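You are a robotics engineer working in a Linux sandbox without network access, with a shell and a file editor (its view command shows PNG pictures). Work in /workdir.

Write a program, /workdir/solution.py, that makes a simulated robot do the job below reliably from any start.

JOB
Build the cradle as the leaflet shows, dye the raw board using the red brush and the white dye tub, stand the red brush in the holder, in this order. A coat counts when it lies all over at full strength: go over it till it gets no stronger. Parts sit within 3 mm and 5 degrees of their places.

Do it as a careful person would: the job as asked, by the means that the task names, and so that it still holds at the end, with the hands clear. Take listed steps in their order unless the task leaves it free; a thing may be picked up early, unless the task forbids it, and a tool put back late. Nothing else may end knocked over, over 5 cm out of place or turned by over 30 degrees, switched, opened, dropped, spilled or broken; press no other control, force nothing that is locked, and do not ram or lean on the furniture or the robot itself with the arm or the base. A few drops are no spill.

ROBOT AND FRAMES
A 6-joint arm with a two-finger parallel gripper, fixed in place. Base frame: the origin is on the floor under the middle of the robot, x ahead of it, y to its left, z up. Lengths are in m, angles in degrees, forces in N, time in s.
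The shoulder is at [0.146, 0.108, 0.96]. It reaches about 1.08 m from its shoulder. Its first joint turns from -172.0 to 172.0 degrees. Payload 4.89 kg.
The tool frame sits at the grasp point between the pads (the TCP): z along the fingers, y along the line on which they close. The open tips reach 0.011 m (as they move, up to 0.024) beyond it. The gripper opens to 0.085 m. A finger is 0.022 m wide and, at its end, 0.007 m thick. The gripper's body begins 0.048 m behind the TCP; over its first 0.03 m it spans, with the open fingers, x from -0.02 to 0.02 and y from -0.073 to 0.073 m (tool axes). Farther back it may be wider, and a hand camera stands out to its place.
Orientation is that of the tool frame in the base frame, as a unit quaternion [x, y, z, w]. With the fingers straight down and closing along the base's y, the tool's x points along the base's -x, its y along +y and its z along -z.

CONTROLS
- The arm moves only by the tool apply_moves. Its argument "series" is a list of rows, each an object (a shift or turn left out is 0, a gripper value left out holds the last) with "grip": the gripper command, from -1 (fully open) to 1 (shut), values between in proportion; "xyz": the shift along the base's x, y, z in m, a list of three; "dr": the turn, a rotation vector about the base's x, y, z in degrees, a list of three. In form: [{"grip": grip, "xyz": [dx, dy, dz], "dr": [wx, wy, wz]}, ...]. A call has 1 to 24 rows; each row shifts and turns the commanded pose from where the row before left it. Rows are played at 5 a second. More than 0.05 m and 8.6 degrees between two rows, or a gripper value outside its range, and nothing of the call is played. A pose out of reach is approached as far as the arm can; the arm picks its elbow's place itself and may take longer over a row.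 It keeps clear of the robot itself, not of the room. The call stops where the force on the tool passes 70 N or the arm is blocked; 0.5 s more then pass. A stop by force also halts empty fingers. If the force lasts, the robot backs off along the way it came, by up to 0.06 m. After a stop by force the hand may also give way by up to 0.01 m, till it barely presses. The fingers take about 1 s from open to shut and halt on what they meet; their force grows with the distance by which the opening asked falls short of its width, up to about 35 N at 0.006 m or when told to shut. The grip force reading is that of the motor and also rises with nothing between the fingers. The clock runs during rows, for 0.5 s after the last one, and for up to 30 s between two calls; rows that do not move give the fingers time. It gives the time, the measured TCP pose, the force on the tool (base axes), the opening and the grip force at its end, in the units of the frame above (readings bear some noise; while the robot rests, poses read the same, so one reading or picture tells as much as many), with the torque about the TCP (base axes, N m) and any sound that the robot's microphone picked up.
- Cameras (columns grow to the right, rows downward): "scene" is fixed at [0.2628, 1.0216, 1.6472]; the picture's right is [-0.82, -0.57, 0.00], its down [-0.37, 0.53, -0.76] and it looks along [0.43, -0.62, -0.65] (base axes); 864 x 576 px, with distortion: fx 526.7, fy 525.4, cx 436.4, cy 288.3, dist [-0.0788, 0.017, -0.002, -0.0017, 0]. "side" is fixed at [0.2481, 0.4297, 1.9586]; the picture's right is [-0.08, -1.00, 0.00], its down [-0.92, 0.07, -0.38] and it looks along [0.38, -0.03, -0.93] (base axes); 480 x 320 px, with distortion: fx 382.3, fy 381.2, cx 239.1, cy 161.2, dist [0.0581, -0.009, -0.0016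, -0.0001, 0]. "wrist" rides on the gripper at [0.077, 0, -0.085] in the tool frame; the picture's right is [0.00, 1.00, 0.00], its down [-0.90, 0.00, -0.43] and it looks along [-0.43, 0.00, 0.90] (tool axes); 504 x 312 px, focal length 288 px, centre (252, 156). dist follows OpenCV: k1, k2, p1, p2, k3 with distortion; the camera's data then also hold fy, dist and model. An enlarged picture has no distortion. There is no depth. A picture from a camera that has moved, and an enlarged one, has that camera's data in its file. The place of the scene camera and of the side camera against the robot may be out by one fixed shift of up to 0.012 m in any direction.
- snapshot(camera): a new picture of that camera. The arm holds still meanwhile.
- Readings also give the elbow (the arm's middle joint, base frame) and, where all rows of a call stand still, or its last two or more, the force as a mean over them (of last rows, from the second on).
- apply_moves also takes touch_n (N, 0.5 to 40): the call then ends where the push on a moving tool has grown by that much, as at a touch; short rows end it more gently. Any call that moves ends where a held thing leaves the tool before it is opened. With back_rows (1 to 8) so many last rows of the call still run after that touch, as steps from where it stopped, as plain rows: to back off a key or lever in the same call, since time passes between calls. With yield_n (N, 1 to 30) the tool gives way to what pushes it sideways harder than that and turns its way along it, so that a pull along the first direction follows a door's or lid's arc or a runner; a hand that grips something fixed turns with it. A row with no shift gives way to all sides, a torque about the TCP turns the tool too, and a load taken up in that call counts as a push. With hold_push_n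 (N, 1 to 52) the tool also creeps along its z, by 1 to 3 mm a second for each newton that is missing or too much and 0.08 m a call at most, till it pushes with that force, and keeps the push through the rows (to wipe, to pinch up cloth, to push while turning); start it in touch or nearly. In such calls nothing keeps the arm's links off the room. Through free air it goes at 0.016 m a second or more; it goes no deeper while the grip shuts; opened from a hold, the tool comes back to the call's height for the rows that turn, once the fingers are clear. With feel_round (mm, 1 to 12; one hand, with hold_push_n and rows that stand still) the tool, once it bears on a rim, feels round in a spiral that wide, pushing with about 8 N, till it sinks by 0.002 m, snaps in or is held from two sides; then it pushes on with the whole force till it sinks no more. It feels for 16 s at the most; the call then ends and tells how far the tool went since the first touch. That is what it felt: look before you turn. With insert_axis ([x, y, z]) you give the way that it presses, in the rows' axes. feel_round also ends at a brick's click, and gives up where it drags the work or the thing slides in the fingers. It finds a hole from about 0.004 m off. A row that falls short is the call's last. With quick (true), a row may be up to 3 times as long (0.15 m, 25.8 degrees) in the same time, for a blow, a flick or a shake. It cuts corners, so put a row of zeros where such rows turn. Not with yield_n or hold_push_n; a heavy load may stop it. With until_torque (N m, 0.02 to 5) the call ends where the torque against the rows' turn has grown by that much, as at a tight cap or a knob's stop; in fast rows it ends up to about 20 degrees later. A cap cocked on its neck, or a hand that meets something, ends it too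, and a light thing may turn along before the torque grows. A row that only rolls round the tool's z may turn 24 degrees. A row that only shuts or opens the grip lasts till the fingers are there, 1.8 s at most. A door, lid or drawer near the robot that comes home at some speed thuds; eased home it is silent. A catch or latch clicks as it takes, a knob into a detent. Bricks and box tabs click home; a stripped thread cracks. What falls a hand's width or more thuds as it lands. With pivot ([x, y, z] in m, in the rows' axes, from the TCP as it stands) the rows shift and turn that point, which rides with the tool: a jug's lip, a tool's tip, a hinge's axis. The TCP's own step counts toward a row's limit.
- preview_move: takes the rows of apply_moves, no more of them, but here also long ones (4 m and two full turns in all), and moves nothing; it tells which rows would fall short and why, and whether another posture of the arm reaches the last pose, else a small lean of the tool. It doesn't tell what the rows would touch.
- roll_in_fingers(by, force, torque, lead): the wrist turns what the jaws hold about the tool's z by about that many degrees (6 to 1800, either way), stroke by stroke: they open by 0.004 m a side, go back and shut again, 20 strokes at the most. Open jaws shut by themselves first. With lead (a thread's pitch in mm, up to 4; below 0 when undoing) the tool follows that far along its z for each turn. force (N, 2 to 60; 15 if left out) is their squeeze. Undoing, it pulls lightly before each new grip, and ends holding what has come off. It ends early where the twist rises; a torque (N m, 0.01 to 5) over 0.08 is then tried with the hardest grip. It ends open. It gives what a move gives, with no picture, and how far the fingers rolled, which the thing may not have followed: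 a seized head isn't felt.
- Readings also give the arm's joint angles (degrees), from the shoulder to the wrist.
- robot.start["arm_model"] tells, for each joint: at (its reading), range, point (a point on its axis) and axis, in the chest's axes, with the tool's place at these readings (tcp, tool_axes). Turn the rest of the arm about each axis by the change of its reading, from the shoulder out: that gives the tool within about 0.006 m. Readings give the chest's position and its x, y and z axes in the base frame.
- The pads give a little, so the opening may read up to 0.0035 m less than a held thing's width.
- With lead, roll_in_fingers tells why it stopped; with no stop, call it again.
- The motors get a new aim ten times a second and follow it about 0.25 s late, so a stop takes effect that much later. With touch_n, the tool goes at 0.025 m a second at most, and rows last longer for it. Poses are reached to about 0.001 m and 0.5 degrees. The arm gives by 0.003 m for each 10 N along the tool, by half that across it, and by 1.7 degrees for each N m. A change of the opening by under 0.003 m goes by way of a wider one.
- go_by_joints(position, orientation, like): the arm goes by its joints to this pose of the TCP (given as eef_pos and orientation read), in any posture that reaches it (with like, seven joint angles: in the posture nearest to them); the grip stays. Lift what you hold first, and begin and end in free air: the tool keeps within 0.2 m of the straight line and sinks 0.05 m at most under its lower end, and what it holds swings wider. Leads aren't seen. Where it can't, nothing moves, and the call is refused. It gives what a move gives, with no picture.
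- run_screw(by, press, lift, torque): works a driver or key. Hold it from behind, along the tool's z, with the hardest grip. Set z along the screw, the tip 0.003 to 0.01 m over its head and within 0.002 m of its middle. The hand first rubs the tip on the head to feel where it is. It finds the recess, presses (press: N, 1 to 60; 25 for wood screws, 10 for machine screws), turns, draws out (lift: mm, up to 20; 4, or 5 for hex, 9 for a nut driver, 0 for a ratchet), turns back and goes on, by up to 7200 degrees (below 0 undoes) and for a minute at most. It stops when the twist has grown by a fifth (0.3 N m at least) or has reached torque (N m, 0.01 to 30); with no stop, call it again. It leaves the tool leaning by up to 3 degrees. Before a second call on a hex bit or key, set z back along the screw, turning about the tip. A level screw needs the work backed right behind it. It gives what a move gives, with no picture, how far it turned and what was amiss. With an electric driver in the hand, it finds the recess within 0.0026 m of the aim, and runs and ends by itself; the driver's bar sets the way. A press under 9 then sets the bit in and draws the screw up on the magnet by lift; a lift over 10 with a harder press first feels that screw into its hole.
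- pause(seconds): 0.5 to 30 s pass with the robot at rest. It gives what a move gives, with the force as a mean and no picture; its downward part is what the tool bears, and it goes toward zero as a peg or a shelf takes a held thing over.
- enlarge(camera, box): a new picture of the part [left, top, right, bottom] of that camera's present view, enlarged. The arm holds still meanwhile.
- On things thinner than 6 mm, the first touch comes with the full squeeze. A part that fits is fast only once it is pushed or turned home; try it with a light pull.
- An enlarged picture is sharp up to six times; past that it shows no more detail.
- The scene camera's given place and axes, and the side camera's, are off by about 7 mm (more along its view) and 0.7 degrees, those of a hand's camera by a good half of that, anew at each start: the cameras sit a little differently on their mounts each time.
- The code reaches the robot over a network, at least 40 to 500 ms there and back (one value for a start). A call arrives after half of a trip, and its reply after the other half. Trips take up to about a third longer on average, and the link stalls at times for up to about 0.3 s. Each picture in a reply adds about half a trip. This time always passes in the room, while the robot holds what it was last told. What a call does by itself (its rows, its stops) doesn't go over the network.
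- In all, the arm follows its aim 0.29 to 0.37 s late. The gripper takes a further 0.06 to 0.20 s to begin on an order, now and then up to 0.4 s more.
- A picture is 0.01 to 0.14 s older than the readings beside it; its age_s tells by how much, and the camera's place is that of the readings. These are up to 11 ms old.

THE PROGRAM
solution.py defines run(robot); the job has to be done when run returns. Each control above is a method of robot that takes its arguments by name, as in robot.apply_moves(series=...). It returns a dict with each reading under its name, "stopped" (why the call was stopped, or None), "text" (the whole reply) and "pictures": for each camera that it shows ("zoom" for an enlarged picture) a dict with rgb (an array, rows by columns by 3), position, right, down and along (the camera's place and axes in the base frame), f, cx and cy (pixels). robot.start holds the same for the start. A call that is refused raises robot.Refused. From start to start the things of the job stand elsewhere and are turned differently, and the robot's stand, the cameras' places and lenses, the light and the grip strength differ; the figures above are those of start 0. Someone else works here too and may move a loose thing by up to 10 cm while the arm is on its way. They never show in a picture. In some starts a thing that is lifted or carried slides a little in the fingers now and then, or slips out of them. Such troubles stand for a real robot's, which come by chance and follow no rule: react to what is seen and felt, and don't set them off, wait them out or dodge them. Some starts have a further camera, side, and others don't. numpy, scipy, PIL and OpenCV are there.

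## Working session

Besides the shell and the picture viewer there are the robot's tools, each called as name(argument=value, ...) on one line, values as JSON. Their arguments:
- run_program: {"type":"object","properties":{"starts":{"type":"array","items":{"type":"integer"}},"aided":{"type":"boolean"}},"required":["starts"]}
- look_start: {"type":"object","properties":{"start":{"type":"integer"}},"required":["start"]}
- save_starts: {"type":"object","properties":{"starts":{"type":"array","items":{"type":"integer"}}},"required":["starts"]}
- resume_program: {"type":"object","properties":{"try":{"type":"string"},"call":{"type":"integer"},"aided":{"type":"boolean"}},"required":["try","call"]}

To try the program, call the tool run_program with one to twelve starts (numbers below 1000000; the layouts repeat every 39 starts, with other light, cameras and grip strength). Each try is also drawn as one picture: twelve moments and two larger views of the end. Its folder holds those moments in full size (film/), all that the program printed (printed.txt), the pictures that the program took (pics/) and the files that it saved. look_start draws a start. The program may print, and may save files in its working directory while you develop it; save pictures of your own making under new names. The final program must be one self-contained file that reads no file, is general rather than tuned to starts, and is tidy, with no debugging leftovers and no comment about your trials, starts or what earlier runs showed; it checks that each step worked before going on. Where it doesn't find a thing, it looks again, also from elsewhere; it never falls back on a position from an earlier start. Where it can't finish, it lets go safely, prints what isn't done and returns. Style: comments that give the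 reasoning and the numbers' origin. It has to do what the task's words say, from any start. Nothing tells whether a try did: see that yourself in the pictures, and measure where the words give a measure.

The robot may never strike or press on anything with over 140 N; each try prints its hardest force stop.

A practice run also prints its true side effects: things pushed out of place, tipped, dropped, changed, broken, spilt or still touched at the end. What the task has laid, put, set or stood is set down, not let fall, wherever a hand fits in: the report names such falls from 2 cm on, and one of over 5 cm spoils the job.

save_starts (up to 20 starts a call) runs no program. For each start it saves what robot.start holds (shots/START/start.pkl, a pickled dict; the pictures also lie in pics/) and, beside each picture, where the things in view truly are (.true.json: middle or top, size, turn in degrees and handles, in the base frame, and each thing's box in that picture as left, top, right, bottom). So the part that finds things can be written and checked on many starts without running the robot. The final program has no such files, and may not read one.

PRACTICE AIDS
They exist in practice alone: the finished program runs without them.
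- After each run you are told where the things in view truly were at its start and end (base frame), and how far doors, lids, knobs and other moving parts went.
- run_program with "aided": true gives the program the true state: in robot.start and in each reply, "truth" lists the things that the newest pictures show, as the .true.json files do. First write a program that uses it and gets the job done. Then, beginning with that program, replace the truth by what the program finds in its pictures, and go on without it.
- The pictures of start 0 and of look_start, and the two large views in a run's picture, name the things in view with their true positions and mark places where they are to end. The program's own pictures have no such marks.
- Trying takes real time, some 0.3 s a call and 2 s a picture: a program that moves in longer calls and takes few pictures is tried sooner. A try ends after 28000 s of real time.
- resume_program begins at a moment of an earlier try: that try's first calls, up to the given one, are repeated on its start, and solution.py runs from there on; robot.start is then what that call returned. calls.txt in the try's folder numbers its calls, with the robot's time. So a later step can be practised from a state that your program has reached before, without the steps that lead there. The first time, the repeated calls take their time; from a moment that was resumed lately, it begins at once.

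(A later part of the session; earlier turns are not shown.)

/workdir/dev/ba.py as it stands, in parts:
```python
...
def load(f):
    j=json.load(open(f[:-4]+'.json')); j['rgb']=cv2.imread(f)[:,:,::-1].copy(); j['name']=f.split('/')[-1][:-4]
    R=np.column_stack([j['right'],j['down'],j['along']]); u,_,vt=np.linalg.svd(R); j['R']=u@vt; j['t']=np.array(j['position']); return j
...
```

View /workdir/dev/s.png

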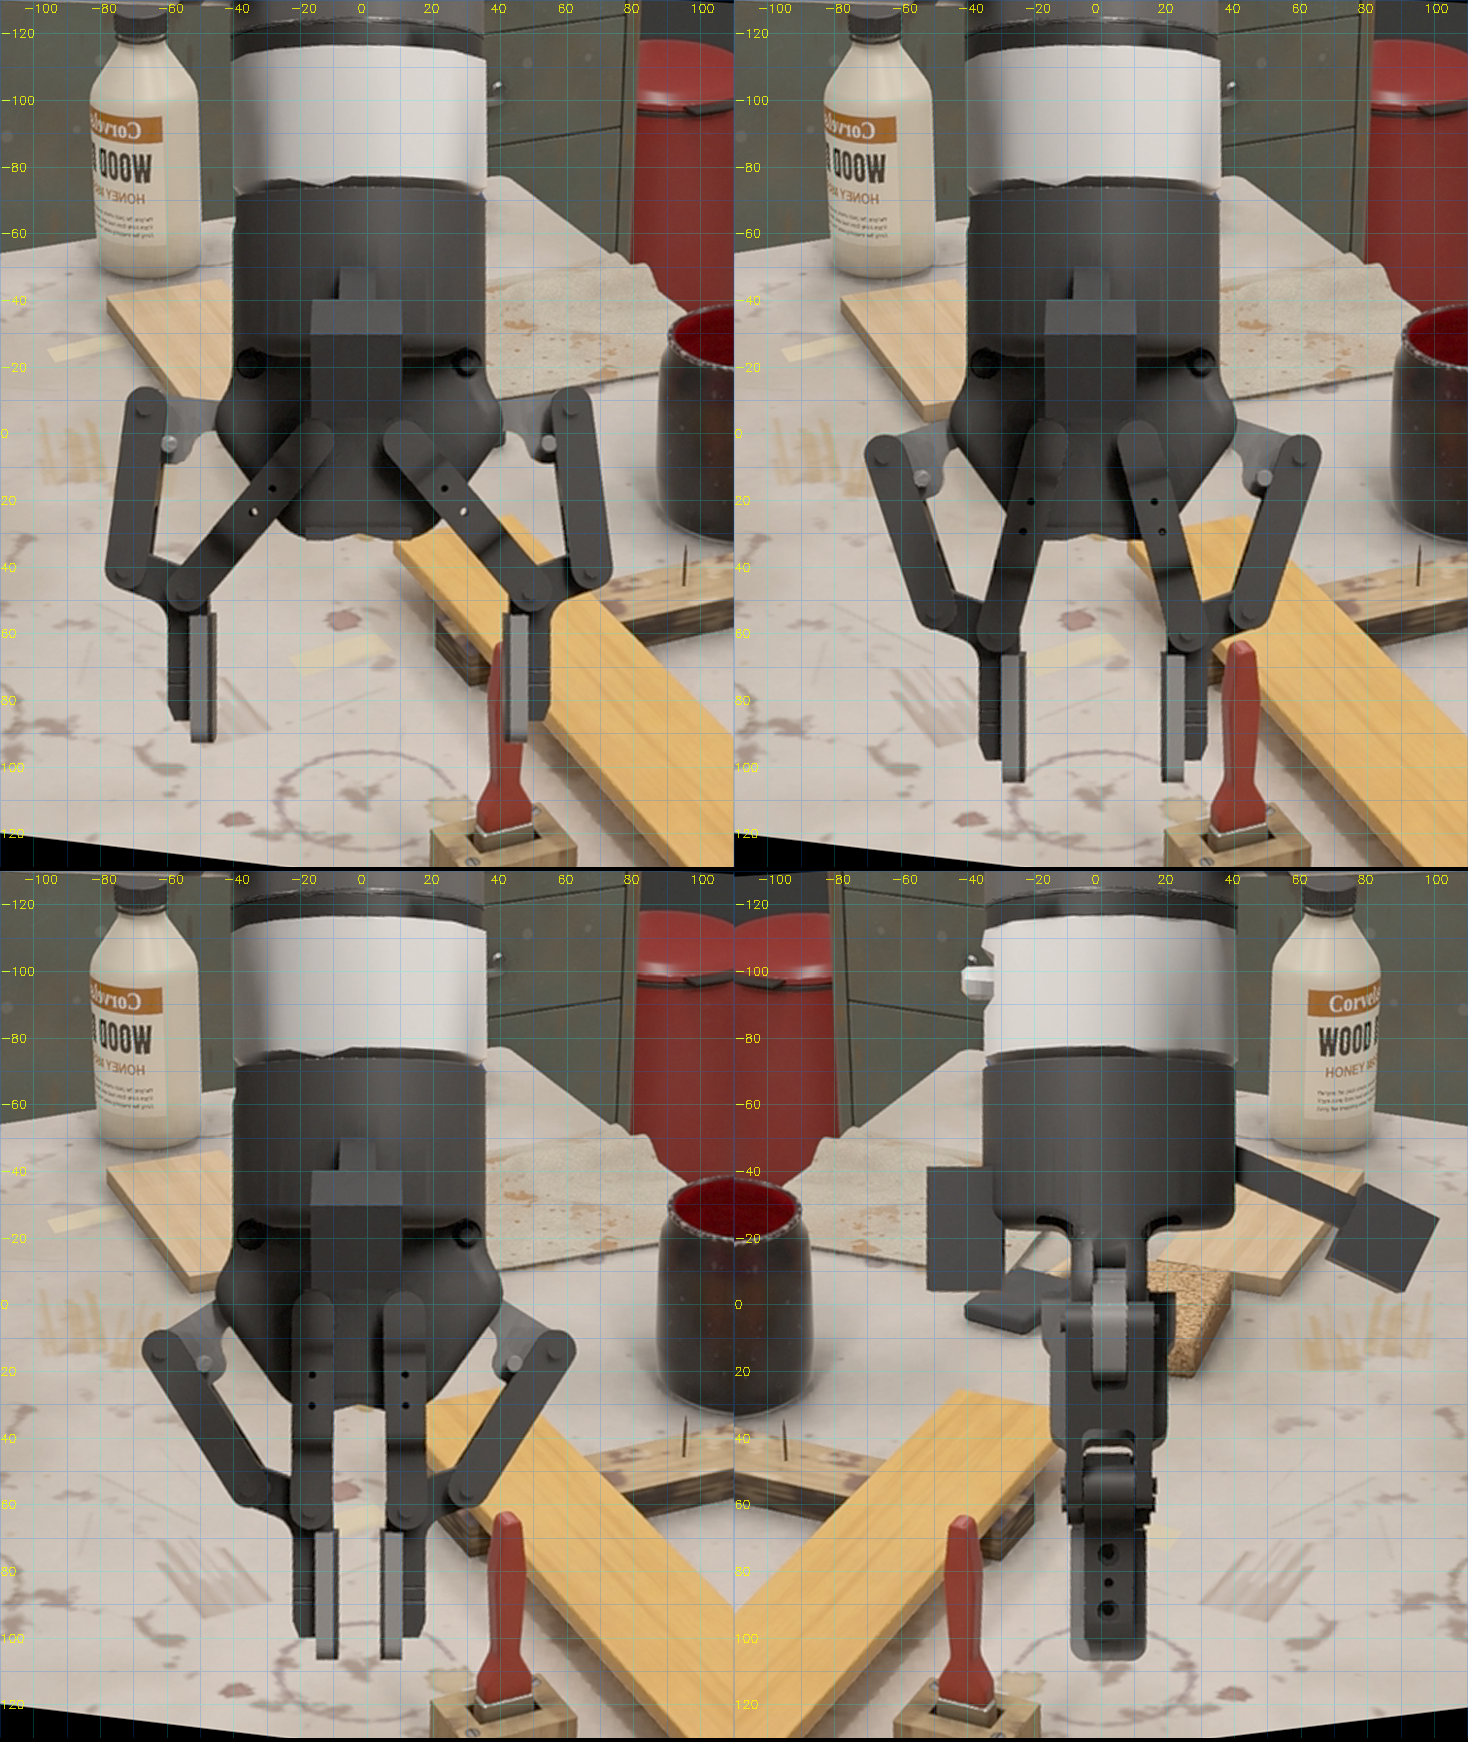

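```bash
cd /workdir; ls; ls dev runs shots; cat dev/base1.py; cat dev/ba.py; cat dev/meas.py; cat dev/sheet.py
```

```text
dev
pics
runs
shots
solution.py
start0
dev:
ba.py
base0.py
base1.py
coat.py
m0.png
m12.png
m18.png
m2.py
m6.png
meas.py
mont.py
s.png
s2.png
sheet.py

runs:
002_start0
004_start0
005_start0
006_start0
007_start0
008_start0
009_start0
010_start0
011_start0
012_start0

shots:
0
1
10
11
12
13
14
15
16
17
18
19
2
20
21
22
23
24
3
4
5
6
7
8
9
import numpy as np, pickle, time
from scipy.spatial.transform import Rotation as Rot
R0=np.diag([-1.,1.,-1.])
def Rz(a): return Rot.from_euler('z',a,degrees=True).as_matrix()
def Ry(a): return Rot.from_euler('y',a,degrees=True).as_matrix()
def Rx(a): return Rot.from_euler('x',a,degrees=True).as_matrix()
def tip(w): return 0.024-(0.05715-np.sqrt(0.05715**2-(w/2-0.0055)**2))
class A:
    def __init__(s,robot):
        s.r=robot; s.last=robot.start; s.sync()
    def sync(s): s.c=s.p.copy(); s.Rc=s.R
    @property
    def p(s): return np.array(s.last['eef_pos'])
    @property
    def R(s): return Rot.from_quat(s.last['orientation']).as_matrix()
    def go(s,p,R=None,step=0.045,say=None,tail=0,**kw):
        R=s.Rc if R is None else R
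        d=np.array(p)-s.c
        w=Rot.from_matrix(R@s.Rc.T).as_rotvec(degrees=True)
        n=int(max(1,np.ceil(np.linalg.norm(d)/step),np.ceil(np.linalg.norm(w)/8)))
        rows=[dict(xyz=list(map(float,d/n)),dr=list(map(float,w/n))) for _ in range(n)]+[{}]*tail
        s.c=np.array(p,float); s.Rc=R
        for i in range(0,len(rows),24):
            s.last=s.r.apply_moves(series=rows[i:i+24],**kw)
            if s.last['stopped']: print('stopped',s.last['stopped']); s.sync(); break
        if say: s.say(say)
        return s.last
    def say(s,t): print(t,s.last['eef_pos'],'F',s.last['ft_force'],s.last['ft_torque'],'w',s.last['gripper_width'],s.last['grasp_force'],'t',s.last['clock'],s.last.get('sound',''))
    def grip(s,w):
        s.last=s.r.apply_moves(series=[dict(grip=float(np.clip(1-w/0.0425,-1,1)))]); s.say('grip')
    def snap(s,cam='wrist'):
        r=s.r.snapshot(camera=cam); return r
    def zoom(s,P,half,cam='scene'):
        c=s.r.start['pictures'].get(cam) or CAMS[cam]
        q=np.array(P)-c['position']; u=c['f']*(q@c['right'])/(q@c['along'])+c['cx']; v=c['f']*(q@c['down'])/(q@c['along'])+c['cy']
        h=half*c['f']/(q@c['along'])
        return s.r.enlarge(camera=cam,box=[int(u-h),int(v-h/1.5),int(u+h),int(v+h/1.5)])
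    def truth(s,cam='side'):
        t=s.snap(cam)['truth']
        for x in t: print('    ',x)
        return t
CAMS={'scene':dict(position=np.array([0.2628, 1.0216, 1.6472]),right=np.array([-0.8208, -0.5713, 0.0]),down=np.array([-0.3718, 0.5343, -0.7591]),along=np.array([0.4337, -0.6231, -0.6509]),f=526.7,cx=436.4,cy=288.3),
'side':dict(position=np.array([0.2481, 0.4297, 1.9586]),right=np.array([-0.0772, -0.997, 0.0]),down=np.array([-0.9235, 0.0715, -0.3769]),along=np.array([0.3758, -0.0291, -0.9263]),f=382.3,cx=239.1,cy=161.2)}
PL=np.array([0.7556,0.291])
import json, glob, cv2, numpy as np, sys, pickle
from scipy.spatial.transform import Rotation as Rot
from scipy.optimize import least_squares
def load(f):
    j=json.load(open(f[:-4]+'.json')); j['rgb']=cv2.imread(f)[:,:,::-1].copy(); j['name']=f.split('/')[-1][:-4]
    R=np.column_stack([j['right'],j['down'],j['along']]); u,_,vt=np.linalg.svd(R); j['R']=u@vt; j['t']=np.array(j['position']); return j
def cam(j,m):
    return j['R']@Rot.from_rotvec(m[:3]).as_matrix(), j['t']+j['R']@m[3:6], j['f']*(1+(m[6] if len(m)>6 else 0))
def proj(j,m,P):
    R,t,f=cam(j,m); q=(np.atleast_2d(P)-t)@R
    return np.column_stack([f*q[:,0]/q[:,2]+j['cx']-.5,f*q[:,1]/q[:,2]+j['cy']-.5])
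def back(j,m,uv,z):
    R,t,f=cam(j,m); uv=np.atleast_2d(uv)
    d=np.column_stack([(uv[:,0]+.5-j['cx'])/f,(uv[:,1]+.5-j['cy'])/f,np.ones(len(uv))])@R.T
    return t+d*((z-t[2])/d[:,2])[:,None]
def ortho(j,m,x0,x1,y0,y1,z,res):
    xs=np.arange(x0,x1,res); ys=np.arange(y0,y1,res); X,Y=np.meshgrid(xs,ys,indexing='ij')
    uv=proj(j,m,np.column_stack([X.ravel(),Y.ravel(),np.full(X.size,z)])).astype(np.float32)
    return cv2.remap(j['rgb'],uv[:,0].reshape(X.shape),uv[:,1].reshape(X.shape),cv2.INTER_CUBIC)
if __name__=='__main__':
    V=[load(f) for f in sorted(glob.glob(sys.argv[1]+'/pics/*_wrist.png'))[1:]]
    sift=cv2.SIFT_create(contrastThreshold=0.015,enable_precise_upscale=True)
    mask=np.full((312,504),255,np.uint8); mask[205:,:150]=0; mask[205:,350:]=0
    for v in V:
        k,d=sift.detectAndCompute(cv2.cvtColor(v['rgb'],cv2.COLOR_RGB2GRAY),mask); v['k']=np.array([p.pt for p in k]); v['d']=d; v['s']=np.array([p.size for p in k])
    pairs=[]
    def rays(j,m,uv):
        R,t,f=cam(j,m); d=np.column_stack([(uv[:,0]+.5-j['cx'])/f,(uv[:,1]+.5-j['cy'])/f,np.ones(len(uv))])@R.T
        return t,d/np.linalg.norm(d,axis=1)[:,None]
    def res(a,b,ua,ub,m):
        ta,da=rays(a,m,ua); tb,db=rays(b,m,ub); n=np.cross(da,db); nn=np.linalg.norm(n,axis=1)
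        s=np.einsum('ij,ij->i',np.cross(tb-ta,db),n)/nn**2; s2=np.einsum('ij,ij->i',np.cross(tb-ta,da),n)/nn**2
        return (n@(tb-ta))/nn/np.hypot(s,s2)*288, ta+da*s[:,None], nn
    for i,a in enumerate(V):
        for b in V[i+1:]:
            ms=[x[0] for x in cv2.BFMatcher().knnMatch(a['d'],b['d'],k=2) if x[0].distance<0.7*x[1].distance and a['s'][x[0].queryIdx]<10]
            if len(ms)<5: continue
            ua=a['k'][[x.queryIdx for x in ms]]; ub=b['k'][[x.trainIdx for x in ms]]
            r,P,nn=res(a,b,ua,ub,np.zeros(7)); ok=(abs(r)<12)&(P[:,2]>0.77)&(P[:,2]<1.1)&(nn>0.1)
            if ok.sum()>3: pairs.append((a,b,ua[ok],ub[ok]))
    for n in (6,7):
        f=lambda m: np.concatenate([res(*p,m)[0] for p in pairs])
        s=least_squares(f,np.zeros(n),loss='soft_l1',f_scale=1,x_scale=0.001); s=least_squares(f,s.x,loss='cauchy',f_scale=0.3,x_scale=0.001)
        print(len(s.fun),np.degrees(s.x[:3]),s.x[3:]*1000,'med',np.median(abs(s.fun)), 'before',np.median(abs(f(np.zeros(6)))))
        print('sd',np.sqrt(np.diag(np.linalg.inv(s.jac.T@s.jac)))*0.3*1000)
        z=np.concatenate([res(*p,s.x)[1][:,2] for p in pairs]); print(np.histogram(z,np.arange(0.795,0.81,0.001))[0])
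        if n==6: np.save(sys.argv[1]+'/mount.npy',s.x)
import sys; sys.path.insert(0,'dev')
from ba import *
D='runs/005_start0/pics/'; m=np.load('runs/005_start0/mount.npy')
def L(n): return load(glob.glob(D+n+'_*.png')[0])
def plane(j,o,ex,ey,w,h,res,grid=0.005):
    xs=np.arange(-w,w,res)+res/2; ys=np.arange(-h,h,res)+res/2; X,Y=np.meshgrid(xs,ys)
    P=np.array(o)+X.ravel()[:,None]*np.array(ex)+Y.ravel()[:,None]*np.array(ey)
    uv=proj(j,m,P).astype(np.float32)
    im=cv2.remap(j['rgb'],uv[:,0].reshape(X.shape),uv[:,1].reshape(X.shape),cv2.INTER_CUBIC)
    im=(255*(im/255.)**0.7).astype(np.uint8)
    ov=im.copy()
    for k in range(-int(w/grid),int(w/grid)+1):
        u=int(round((k*grid+w)/res)); cv2.line(ov,(u,0),(u,im.shape[0]),(0,255,255) if k%2==0 else (0,120,255),1)
        if k%2==0: cv2.putText(im,str(int(round(k*grid*1000))),(u-10,12),0,0.4,(255,255,0),1)
    for k in range(-int(h/grid),int(h/grid)+1):
        v=int(round((k*grid+h)/res)); cv2.line(ov,(0,v),(im.shape[1],v),(0,255,255) if k%2==0 else (0,120,255),1)
        if k%2==0: cv2.putText(im,str(int(round(k*grid*1000))),(0,v+4),0,0.4,(255,255,0),1)
    return cv2.addWeighted(im,0.8,ov,0.2,0)
def save(ims):
    W=max(i.shape[1] for i in ims)
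    cv2.imwrite('dev/s.png',np.vstack([np.pad(i,((0,4),(0,W-i.shape[1]),(0,0))) for i in ims])[:,:,::-1])
if __name__=='__main__':
    print(sorted(x.split('/')[-1] for x in glob.glob(D+'*.png')))
    fs=sorted(glob.glob(D+'*_wrist.png'))
    save([plane(load(fs[2]),[0.755,0.285,0.806],[0,1,0],[1,0,0],0.16,0.09,0.0002),plane(load(fs[5]),[0.755,0.285,0.806],[0,1,0],[1,0,0],0.16,0.09,0.0002)])
import sys, cv2, numpy as np, glob, os
def sheet(files,out,cols=3,w=504):
    ims=[]
    for f in files:
        im=cv2.imread(f); h=int(round(im.shape[0]*w/im.shape[1])); im=cv2.resize(im,(w,h),interpolation=cv2.INTER_AREA if w<im.shape[1] else cv2.INTER_CUBIC)
        cv2.putText(im,os.path.basename(f)[:-4],(5,18),0,0.55,(0,255,255),1); ims.append(im)
    H=max(i.shape[0] for i in ims)
    ims=[np.pad(i,((0,H-i.shape[0]),(0,0),(0,0))) for i in ims]
    while len(ims)%cols: ims.append(np.zeros_like(ims[0]))
    cv2.imwrite(out,np.vstack([np.hstack(ims[i:i+cols]) for i in range(0,len(ims),cols)]))
if __name__=='__main__':
    sheet(sys.argv[3:],'/workdir/dev/s.png',int(sys.argv[1]),int(sys.argv[2]))
```

View /workdir/start0/pics/000_scene.png

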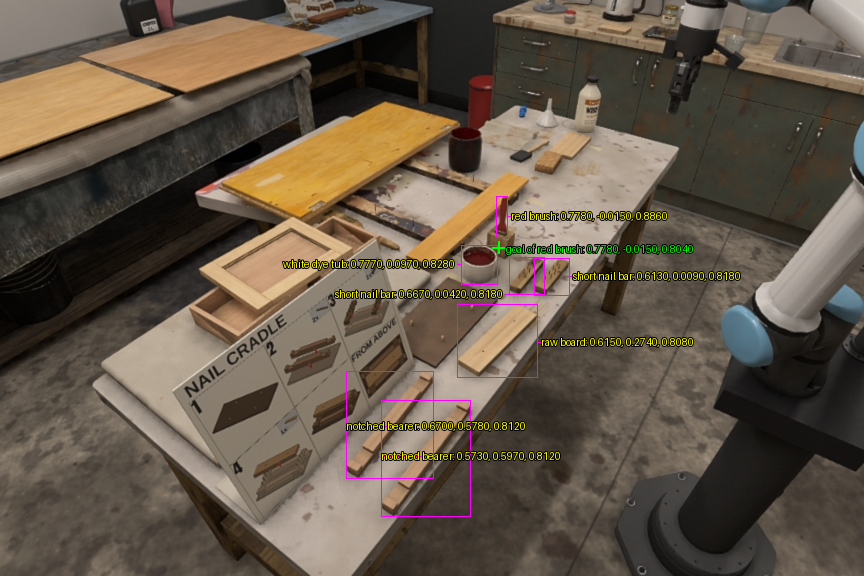

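```bash
cd /workdir; ls shots/0 shots/0/pics; cat shots/0/pics/000_scene.true.json | head -c 2500; echo; python3 - <<'E'
import json,glob
for n in range(25):
    T={}
    for f in glob.glob(f'shots/{n}/pics/*.true.json'):
        d=json.load(open(f))
        d=d if isinstance(d,list) else d.get('things',d)
        for x in d:
            T[(x['name'],tuple(x.get('middle',x.get('top',[]))))]=x
    print(n,' | '.join(f"{k[0].split()[-1][:4]} {k[1][0]:.3f},{k[1][1]:.3f},{v.get('turn',v.get('turn_deg',0))}" for k,v in sorted(T.items())))
E
```

```text
shots/0:
pics
start.pkl

shots/0/pics:
000_scene.json
000_scene.png
000_scene.true.json
000_side.json
000_side.png
000_side.true.json
000_wrist.json
000_wrist.png
000_wrist.true.json
{"time_s": 0.0, "things": [{"name": "notched bearer", "centre": [0.573, 0.597, 0.812], "size": [0.25, 0.024, 0.024], "yaw": 92.0, "tilt": 0, "foot_top_z": [0.8, 0.824], "box": [381, 400, 470, 516]}, {"name": "short nail bar", "centre": [0.613, 0.009, 0.818], "size": [0.03, 0.136, 0.036], "yaw": 0.0, "tilt": 0, "foot_top_z": [0.8, 0.836], "box": [534, 258, 569, 295]}, {"name": "notched bearer", "centre": [0.67, 0.578, 0.812], "size": [0.25, 0.024, 0.024], "yaw": -86.0, "tilt": 0, "foot_top_z": [0.8, 0.824], "box": [346, 371, 433, 478]}, {"name": "short nail bar", "centre": [0.667, 0.042, 0.818], "size": [0.03, 0.136, 0.036], "yaw": 1.0, "tilt": 0, "foot_top_z": [0.8, 0.836], "box": [509, 257, 544, 294]}, {"name": "raw board", "centre": [0.615, 0.274, 0.808], "size": [0.224, 0.056, 0.017], "yaw": -95.0, "tilt": 0, "foot_top_z": [0.8, 0.817], "box": [457, 304, 537, 377]}, {"name": "red brush", "centre": [0.778, -0.015, 0.886], "size": [0.012, 0.028, 0.165], "yaw": -90.0, "tilt": 0, "foot_top_z": [0.804, 0.969], "box": [496, 196, 507, 237]}, {"name":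 "white dye tub", "centre": [0.777, 0.097, 0.828], "size": [0.088, 0.086, 0.056], "yaw": -91.0, "tilt": 0, "foot_top_z": [0.8, 0.856], "box": [461, 245, 497, 284]}, {"name": "holder", "top": [0.778, -0.015, 0.804], "size": [0.017, 0.033], "yaw": -90.0}]}Traceback (most recent call last):
  File "<stdin>", line 9, in <module>
  File "<stdin>", line 9, in <genexpr>
IndexError: tuple index out of range
```

```bash
cd /workdir; python3 dev/sheet.py 3 504 runs/012_start0/pics/014_wrist.png runs/012_start0/pics/017_wrist.png runs/012_start0/pics/019_wrist.png start0/pics/000_wrist.png start0/pics/000_side.png; ls runs/012_start0/pics
```

```text
000_scene.json
000_scene.png
000_side.json
000_side.png
000_wrist.json
000_wrist.png
003_zoom.json
003_zoom.png
006_zoom.json
006_zoom.png
008_zoom.json
008_zoom.png
012_zoom.json
012_zoom.png
014_wrist.json
014_wrist.png
017_wrist.json
017_wrist.png
019_wrist.json
019_wrist.png
```

```bash
cd /workdir; python3 - <<'E'
import json,glob
for n in range(25):
    T={}
    for f in glob.glob(f'shots/{n}/pics/*.true.json'):
        d=json.load(open(f))['things']
        for x in d:
            T[(x['name'],tuple(x.get('centre',x.get('top',[]))))]=x
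    print(n,' | '.join(f"{k[0].split()[-1][:4]} {k[1][0]:.3f},{k[1][1]:.3f},{v.get('yaw',0):.0f}" for k,v in sorted(T.items()) if 'brush' not in k[0]))
E
```

```text
0 hold 0.778,-0.015,-90 | bear 0.573,0.597,92 | bear 0.670,0.578,-86 | boar 0.615,0.274,-95 | bar 0.613,0.009,0 | bar 0.667,0.042,1 | tub 0.777,0.097,-91
1 hold 0.778,-0.115,-90 | bear 0.602,0.503,-93 | bear 0.659,0.484,-88 | boar 0.610,0.189,-90 | bar 0.603,-0.070,1 | bar 0.672,-0.036,7 | tub 0.777,-0.025,-75
2 hold 0.878,-0.065,-90 | bear 0.710,0.550,-89 | bear 0.768,0.525,-85 | boar 0.708,0.244,-88 | bar 0.705,-0.006,163 | bar 0.789,-0.176,107 | tub 0.841,0.027,40
3 hold 0.778,-0.065,-90 | bear 0.593,0.530,-96 | bear 0.664,0.590,87 | boar 0.631,0.241,-92 | bar 0.619,-0.135,-6 | bar 0.706,-0.164,172 | tub 0.699,0.027,144
4 hold 0.928,-0.115,-90 | bear 0.761,0.546,-93 | bear 0.827,0.491,-90 | boar 0.780,0.221,-80 | bar 0.780,-0.042,-54 | bar 0.897,-0.022,-169 | tub 0.902,-0.235,-78
5 hold 0.878,-0.165,-90 | bear 0.699,0.462,-95 | bear 0.759,0.496,94 | boar 0.723,0.136,-97 | bar 0.731,-0.079,178 | bar 0.812,-0.266,70 | tub 0.866,-0.069,91
6 hold 0.778,-0.165,-90 | bear 0.602,0.459,-88 | bear 0.657,0.448,-91 | boar 0.612,0.165,84 | bar 0.627,-0.128,78 | bar 0.766,-0.074,-7 | tub 0.789,-0.271,77
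7 hold 0.928,-0.115,-90 | bear 0.736,0.455,-92 | bear 0.813,0.525,-90 | boar 0.770,0.171,-86 | bar 0.749,-0.088,4 | bar 0.826,-0.123,157 | tub 0.945,-0.025,-80
8 hold 0.828,-0.165,-90 | bear 0.647,0.383,-92 | bear 0.709,0.481,-95 | boar 0.670,0.124,93 | bar 0.682,-0.099,17 | bar 0.694,-0.258,6 | tub 0.835,-0.065,82
9 hold 0.828,-0.065,-90 | bear 0.660,0.572,-91 | bear 0.709,0.555,-89 | boar 0.646,0.216,-90 | bar 0.653,-0.024,177 | bar 0.731,0.024,-14 | tub 0.841,0.051,-77
10 hold 0.878,-0.165,-90 | bear 0.693,0.364,-96 | bear 0.756,0.459,-86 | boar 0.729,0.104,-91 | bar 0.733,-0.150,-5 | bar 0.794,-0.286,177 | tub 0.881,-0.058,-76
11 hold 0.878,-0.015,-90 | bear 0.706,0.603,-92 | bear 0.776,0.616,-85 | boar 0.716,0.276,-91 | bar 0.747,0.050,-62 | bar 0.833,-0.112,47 | tub 0.894,0.086,-93
12 hold 0.928,-0.115,-90 | bear 0.754,0.478,-97 | bear 0.815,0.481,-87 | boar 0.780,0.075,-69 | bar 0.747,-0.188,10 | bar 0.846,-0.145,-142 | tub 0.768,0.265,169
13 hold 0.878,-0.165,-90 | bear 0.694,0.437,-90 | bear 0.745,0.465,-88 | boar 0.720,0.169,80 | bar 0.738,-0.044,23 | bar 0.852,-0.069,-4 | tub 0.785,-0.279,81
14 bear 0.700,0.588,85 | bear 0.760,0.592,-92 | boar 0.724,0.311,-85 | bar 0.731,0.105,17 | bar 0.767,-0.106,-153 | tub 0.844,0.099,-178
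15 hold 0.878,-0.115,-90 | bear 0.705,0.511,-86 | bear 0.759,0.477,-88 | boar 0.702,0.216,-84 | bar 0.718,-0.114,2 | bar 0.809,-0.138,-177 | tub 0.900,-0.013,-2
16 hold 0.928,-0.215,-90 | bear 0.742,0.391,-94 | bear 0.810,0.455,83 | boar 0.763,0.123,-109 | bar 0.742,-0.204,157 | bar 0.852,-0.126,-18 | tub 0.864,-0.338,52
17 hold 0.828,-0.015,-90 | bear 0.646,0.591,95 | bear 0.725,0.608,-89 | boar 0.670,0.300,-102 | bar 0.697,0.069,-160 | bar 0.795,-0.097,-72 | tub 0.835,0.084,12
18 hold 0.878,-0.215,-90 | bear 0.692,0.367,-91 | bear 0.738,0.390,-88 | boar 0.728,0.072,85 | bar 0.692,-0.196,2 | bar 0.878,-0.325,-137 | tub 0.817,-0.118,-64
19 hold 0.928,-0.065,-90 | bear 0.749,0.517,-85 | bear 0.813,0.526,-93 | boar 0.764,0.248,-87 | bar 0.756,-0.009,-31 | bar 0.842,-0.016,-3 | tub 0.942,0.038,-6
20 hold 0.828,-0.115,-90 | bear 0.648,0.430,-98 | bear 0.723,0.483,-87 | boar 0.667,0.171,-88 | bar 0.643,-0.059,-1 | bar 0.738,-0.038,32 | tub 0.855,-0.009,91
21 hold 0.778,-0.015,-90 | bear 0.617,0.567,-91 | bear 0.662,0.588,-89 | boar 0.632,0.296,-90 | bar 0.613,0.063,-4 | bar 0.687,-0.110,38 | tub 0.778,0.090,-30
22 hold 0.878,-0.115,-90 | bear 0.701,0.499,-91 | bear 0.757,0.479,-87 | boar 0.709,0.172,-85 | bar 0.707,-0.064,-174 | bar 0.824,-0.004,38 | tub 0.862,-0.226,-156
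23 hold 0.928,-0.015,-90 | bear 0.759,0.541,-92 | bear 0.821,0.570,84 | boar 0.759,0.282,-74 | bar 0.753,-0.007,20 | bar 0.887,-0.121,-88 | tub 0.871,0.080,-112
24 hold 0.878,-0.115,-90 | bear 0.702,0.495,-98 | bear 0.774,0.487,-95 | boar 0.709,0.226,-91 | bar 0.709,-0.040,-14 | bar 0.797,-0.036,169 | tub 0.810,-0.200,10
```

View /workdir/dev/s.png

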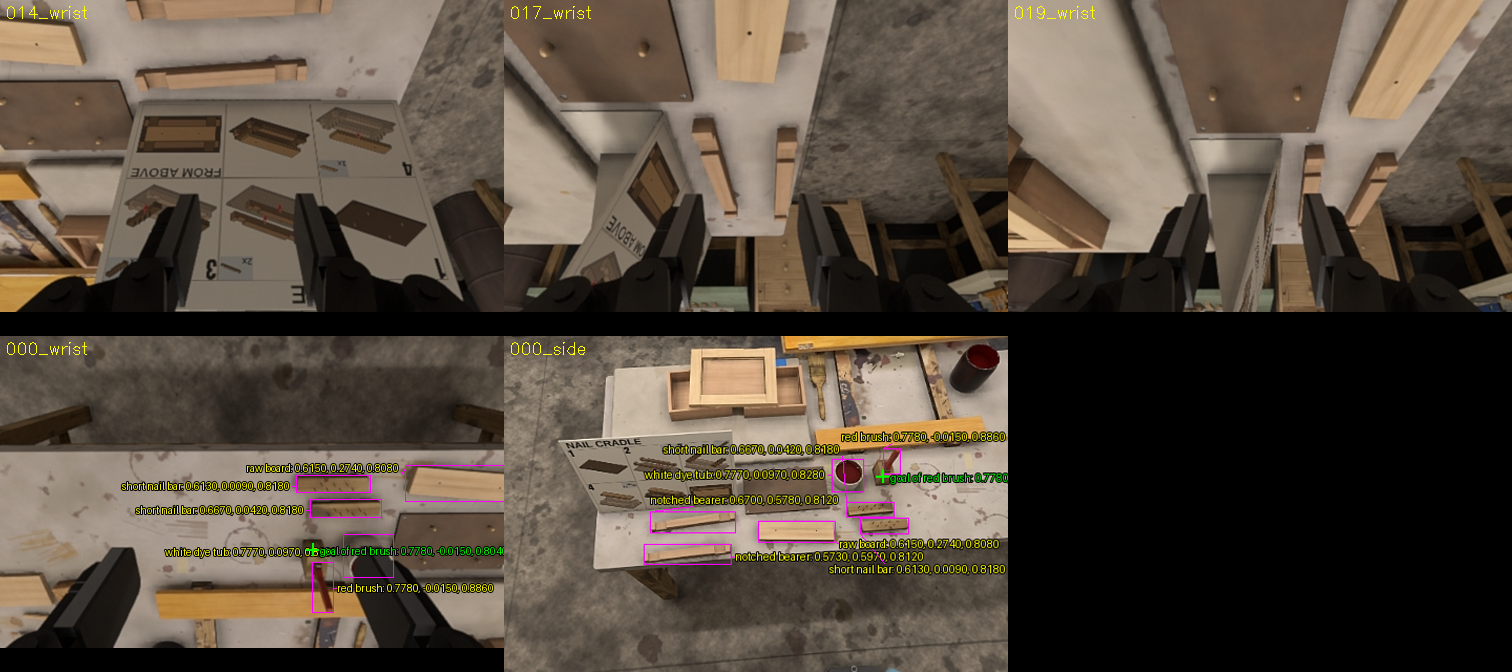

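```bash
cd /workdir; cat > dev/lf.py <<'E'
import json,glob,pickle,numpy as np,cv2,sys
def truth(n):
    T={}
    for f in glob.glob(f'shots/{n}/pics/*.true.json'):
        for x in json.load(open(f))['things']:
            T[(x['name'],tuple(x.get('centre',x.get('top',[]))))]=x
    return list(T.values())
def proj(c,P):
    q=(P-np.array(c['position']))@np.column_stack([c['right'],c['down'],c['along']])
    x=q[:,0]/q[:,2]; y=q[:,1]/q[:,2]
    if c.get('dist') is not None:
        k1,k2,p1,p2,k3=c['dist']; r=x*x+y*y; s=1+k1*r+k2*r*r
        x,y=x*s+2*p1*x*y+p2*(r+2*x*x),y*s+p1*(r+2*y*y)+2*p2*x*y
    return np.column_stack([c['f']*x+c['cx']-.5,c.get('fy',c['f'])*y+c['cy']-.5])
if __name__=='__main__':
  ims=[]
  for n in range(25):
    s=pickle.load(open(f'shots/{n}/start.pkl','rb')); c=s['pictures']['scene']
    h=[x for x in truth(n) if 'brush' in x['name'] or 'holder' in x['name']]
    if not h: continue
    h=np.array(h[0].get('centre',h[0].get('top')))
    d=np.array([h[0]-0.778,h[1]+0.015,0])
    ys=np.arange(0.92,0.38,-0.0018); ss=np.arange(0.35,-0.04,-0.0018); Y,S=np.meshgrid(ys,ss)
    P=np.column_stack([0.72+S.ravel()*0.262,Y.ravel(),0.8+S.ravel()*0.965])+d
    uv=proj(c,P).astype(np.float32)
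    im=cv2.remap(c['rgb'],uv[:,0].reshape(Y.shape),uv[:,1].reshape(Y.shape),cv2.INTER_CUBIC)[:,:,::-1].copy()
    cv2.rectangle(im,(33,24),(267,194),(0,255,0),1)
    cv2.putText(im,str(n)+(' s' if 'side' in s['pictures'] else ''),(3,15),0,0.5,(0,255,255),1); ims.append(im)
  while len(ims)%5: ims.append(ims[0]*0)
  cv2.imwrite('dev/s.png',np.vstack([np.hstack(ims[i:i+5]) for i in range(0,len(ims),5)]))
E
python3 dev/lf.py; python3 -c "
import pickle
s=pickle.load(open('shots/3/start.pkl','rb'))
print({k:(v if k not in('pictures',) else {a:{x:y for x,y in b.items() if x!='rgb'} for a,b in v.items()}) for k,v in s.items()})"
```

```text
{'stopped': None, 'text': 'clock: 0.0\neef_pos: [0.4724, 0.0436, 1.2659]\norientation: [0.0, 1.0, 0.0, 0.0]\nft_force: [0.3, 0.0, -0.3]\nft_torque: [-0.02, -0.05, 0.01]\ngripper_width: 0.0852\ngrasp_force: 0.0\njoint angles: [-12.8, -10.5, 0.0, 81.1, 70.7, 90.0, -12.8]\nelbow: [-0.0123, 0.0242, 1.3777]\nchest position: [0.0002, -0.0001, 0.96]\nchest axes: [[1.0, -0.0002, 0.0], [0.0002, 1.0, 0.0], [0.0, 0.0, 1.0]]', 'clock': 0.0, 'eef_pos': [0.4724, 0.0436, 1.2659], 'orientation': [0.0, 1.0, 0.0, 0.0], 'ft_force': [0.3, 0.0, -0.3], 'ft_torque': [-0.02, -0.05, 0.01], 'gripper_width': 0.0852, 'grasp_force': 0.0, 'joint angles': [-12.8, -10.5, 0.0, 81.1, 70.7, 90.0, -12.8], 'elbow': [-0.0123, 0.0242, 1.3777], 'chest position': [0.0002, -0.0001, 0.96], 'chest axes': [[1.0, -0.0002, 0.0], [0.0002, 1.0, 0.0], [0.0, 0.0, 1.0]], 'pictures': {'scene': {'position': array([0.1508, 0.8883, 1.6761]), 'right': array([-0.7313, -0.6821,  0.    ]), 'down': array([-0.4479,  0.4802, -0.7542]), 'along': array([ 0.5144, -0.5515, -0.6566]), 'f': 571.5, 'cx': 436.4, 'cy': 288.3, 'fy': 570.2, 'dist': array([-0.0788,  0.017 , -0.002 , -0.0017,  0.    ]), 'model': 'radial',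 'age_s': 0.054}, 'wrist': {'position': array([0.3966, 0.0433, 1.3493]), 'right': array([-2.0e-04,  1.0e+00, -1.6e-03]), 'down': array([9.026e-01, 8.000e-04, 4.306e-01]), 'along': array([ 0.4306, -0.0015, -0.9026]), 'f': 287.8, 'cx': 252.0, 'cy': 156.0, 'age_s': 0.023}, 'side': {'position': array([0.2482, 0.3622, 1.9762]), 'right': array([-0.085 , -0.9964,  0.    ]), 'down': array([-0.9342,  0.0797, -0.3477]), 'along': array([ 0.3464, -0.0296, -0.9376]), 'f': 423.4, 'cx': 239.1, 'cy': 161.2, 'fy': 422.1, 'dist': array([ 0.0581, -0.009 , -0.0016, -0.0001,  0.    ]), 'model': 'radial', 'age_s': 0.075}}, 'arm_model': {'at': [-12.79, -10.51, 0.0, 81.14, 70.67, 90.03, -12.82], 'range': [[-170.0, 170.0], [-95.0, 112.0], [0.0, 0.0], [2.0, 164.0], [-66.0, 273.0], [-170.0, 170.0], [-175.0, 175.0]], 'point': [[0.06, 0.0, 0.0], [0.0906, 0.1346, 0.0], [0.0906, 0.1346, 0.0], [-0.014, 0.024, 0.4179], [0.3466, -0.0579, 0.5479], [0.3747, 0.066, 0.5479], [0.4723, 0.0437, 0.4479]], 'axis': [[0.0, 0.0, 1.0], [0.2214, 0.9752, 0.0], [0.0, 0.0, 0.0], [0.2214, 0.9752, 0.0], [-0.2214, -0.9752, 0.0], [-0.9752, 0.2214, -0.0007], [0.0005, -0.0006, -1.0]], 'slides': [False, False, False, False, False, False, False], 'tcp': [0.4724, 0.0437, 0.3059], 'tool_axes': [[-1.0, -0.0005, -0.0005], [-0.0005, 1.0, -0.0006], [0.0005, -0.0006, -1.0]]}}
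```

View /workdir/dev/s.png

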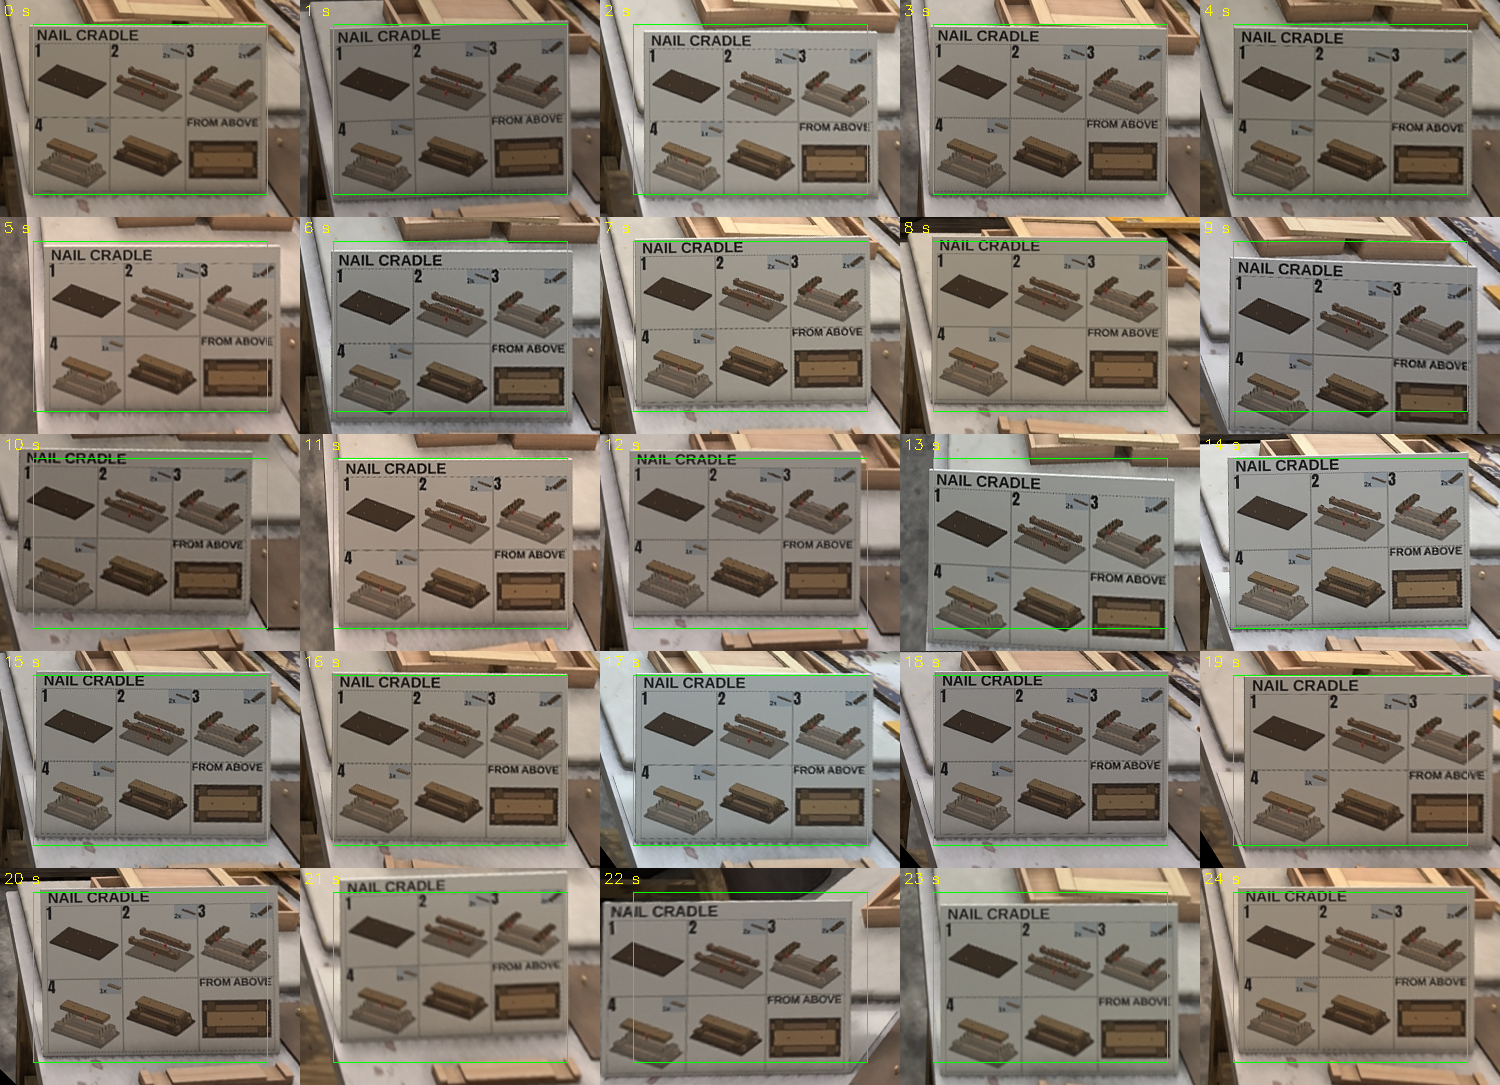

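```bash
cd /workdir; python3 - <<'E'
import sys; sys.path.insert(0,'dev')
from ba import *
m=np.load('runs/005_start0/mount.npy')
ims=[]
for n in ('014','017','019'):
    j=load(f'runs/012_start0/pics/{n}_wrist.png'); print(j['t'],j['along'])
    im=cv2.resize(j['rgb'],None,fx=3,fy=3,interpolation=cv2.INTER_CUBIC); im=(255*(im/255.)**0.8).astype(np.uint8)
    y0,y1=0.44,0.86
    C=np.array([[0.72,y0,0.8],[0.72,y1,0.8],[0.80,y1,1.095],[0.80,y0,1.095],[0.841,y0,0.8]])
    uv=((proj(j,m,C)+.5)*3-.5).astype(int)
    for a,b in ((0,1),(1,2),(2,3),(3,0),(0,4)): cv2.line(im,tuple(map(int,uv[a])),tuple(map(int,uv[b])),(0,255,0),1)
    ims.append(im)
cv2.imwrite('dev/s.png',np.vstack([ims[0][200:700,150:1500],np.hstack([ims[1][200:900,100:775],ims[2][200:900,400:1075]])])[:,:,::-1])
E
```

```text
[0.4471 0.6208 1.2015] [0.712, 0.0004, -0.7021]
[0.6188 0.1914 1.0363] [0.0012, 0.8252, -0.5649]
[0.7535 0.1427 1.0326] [0.001, 0.8251, -0.565]
```

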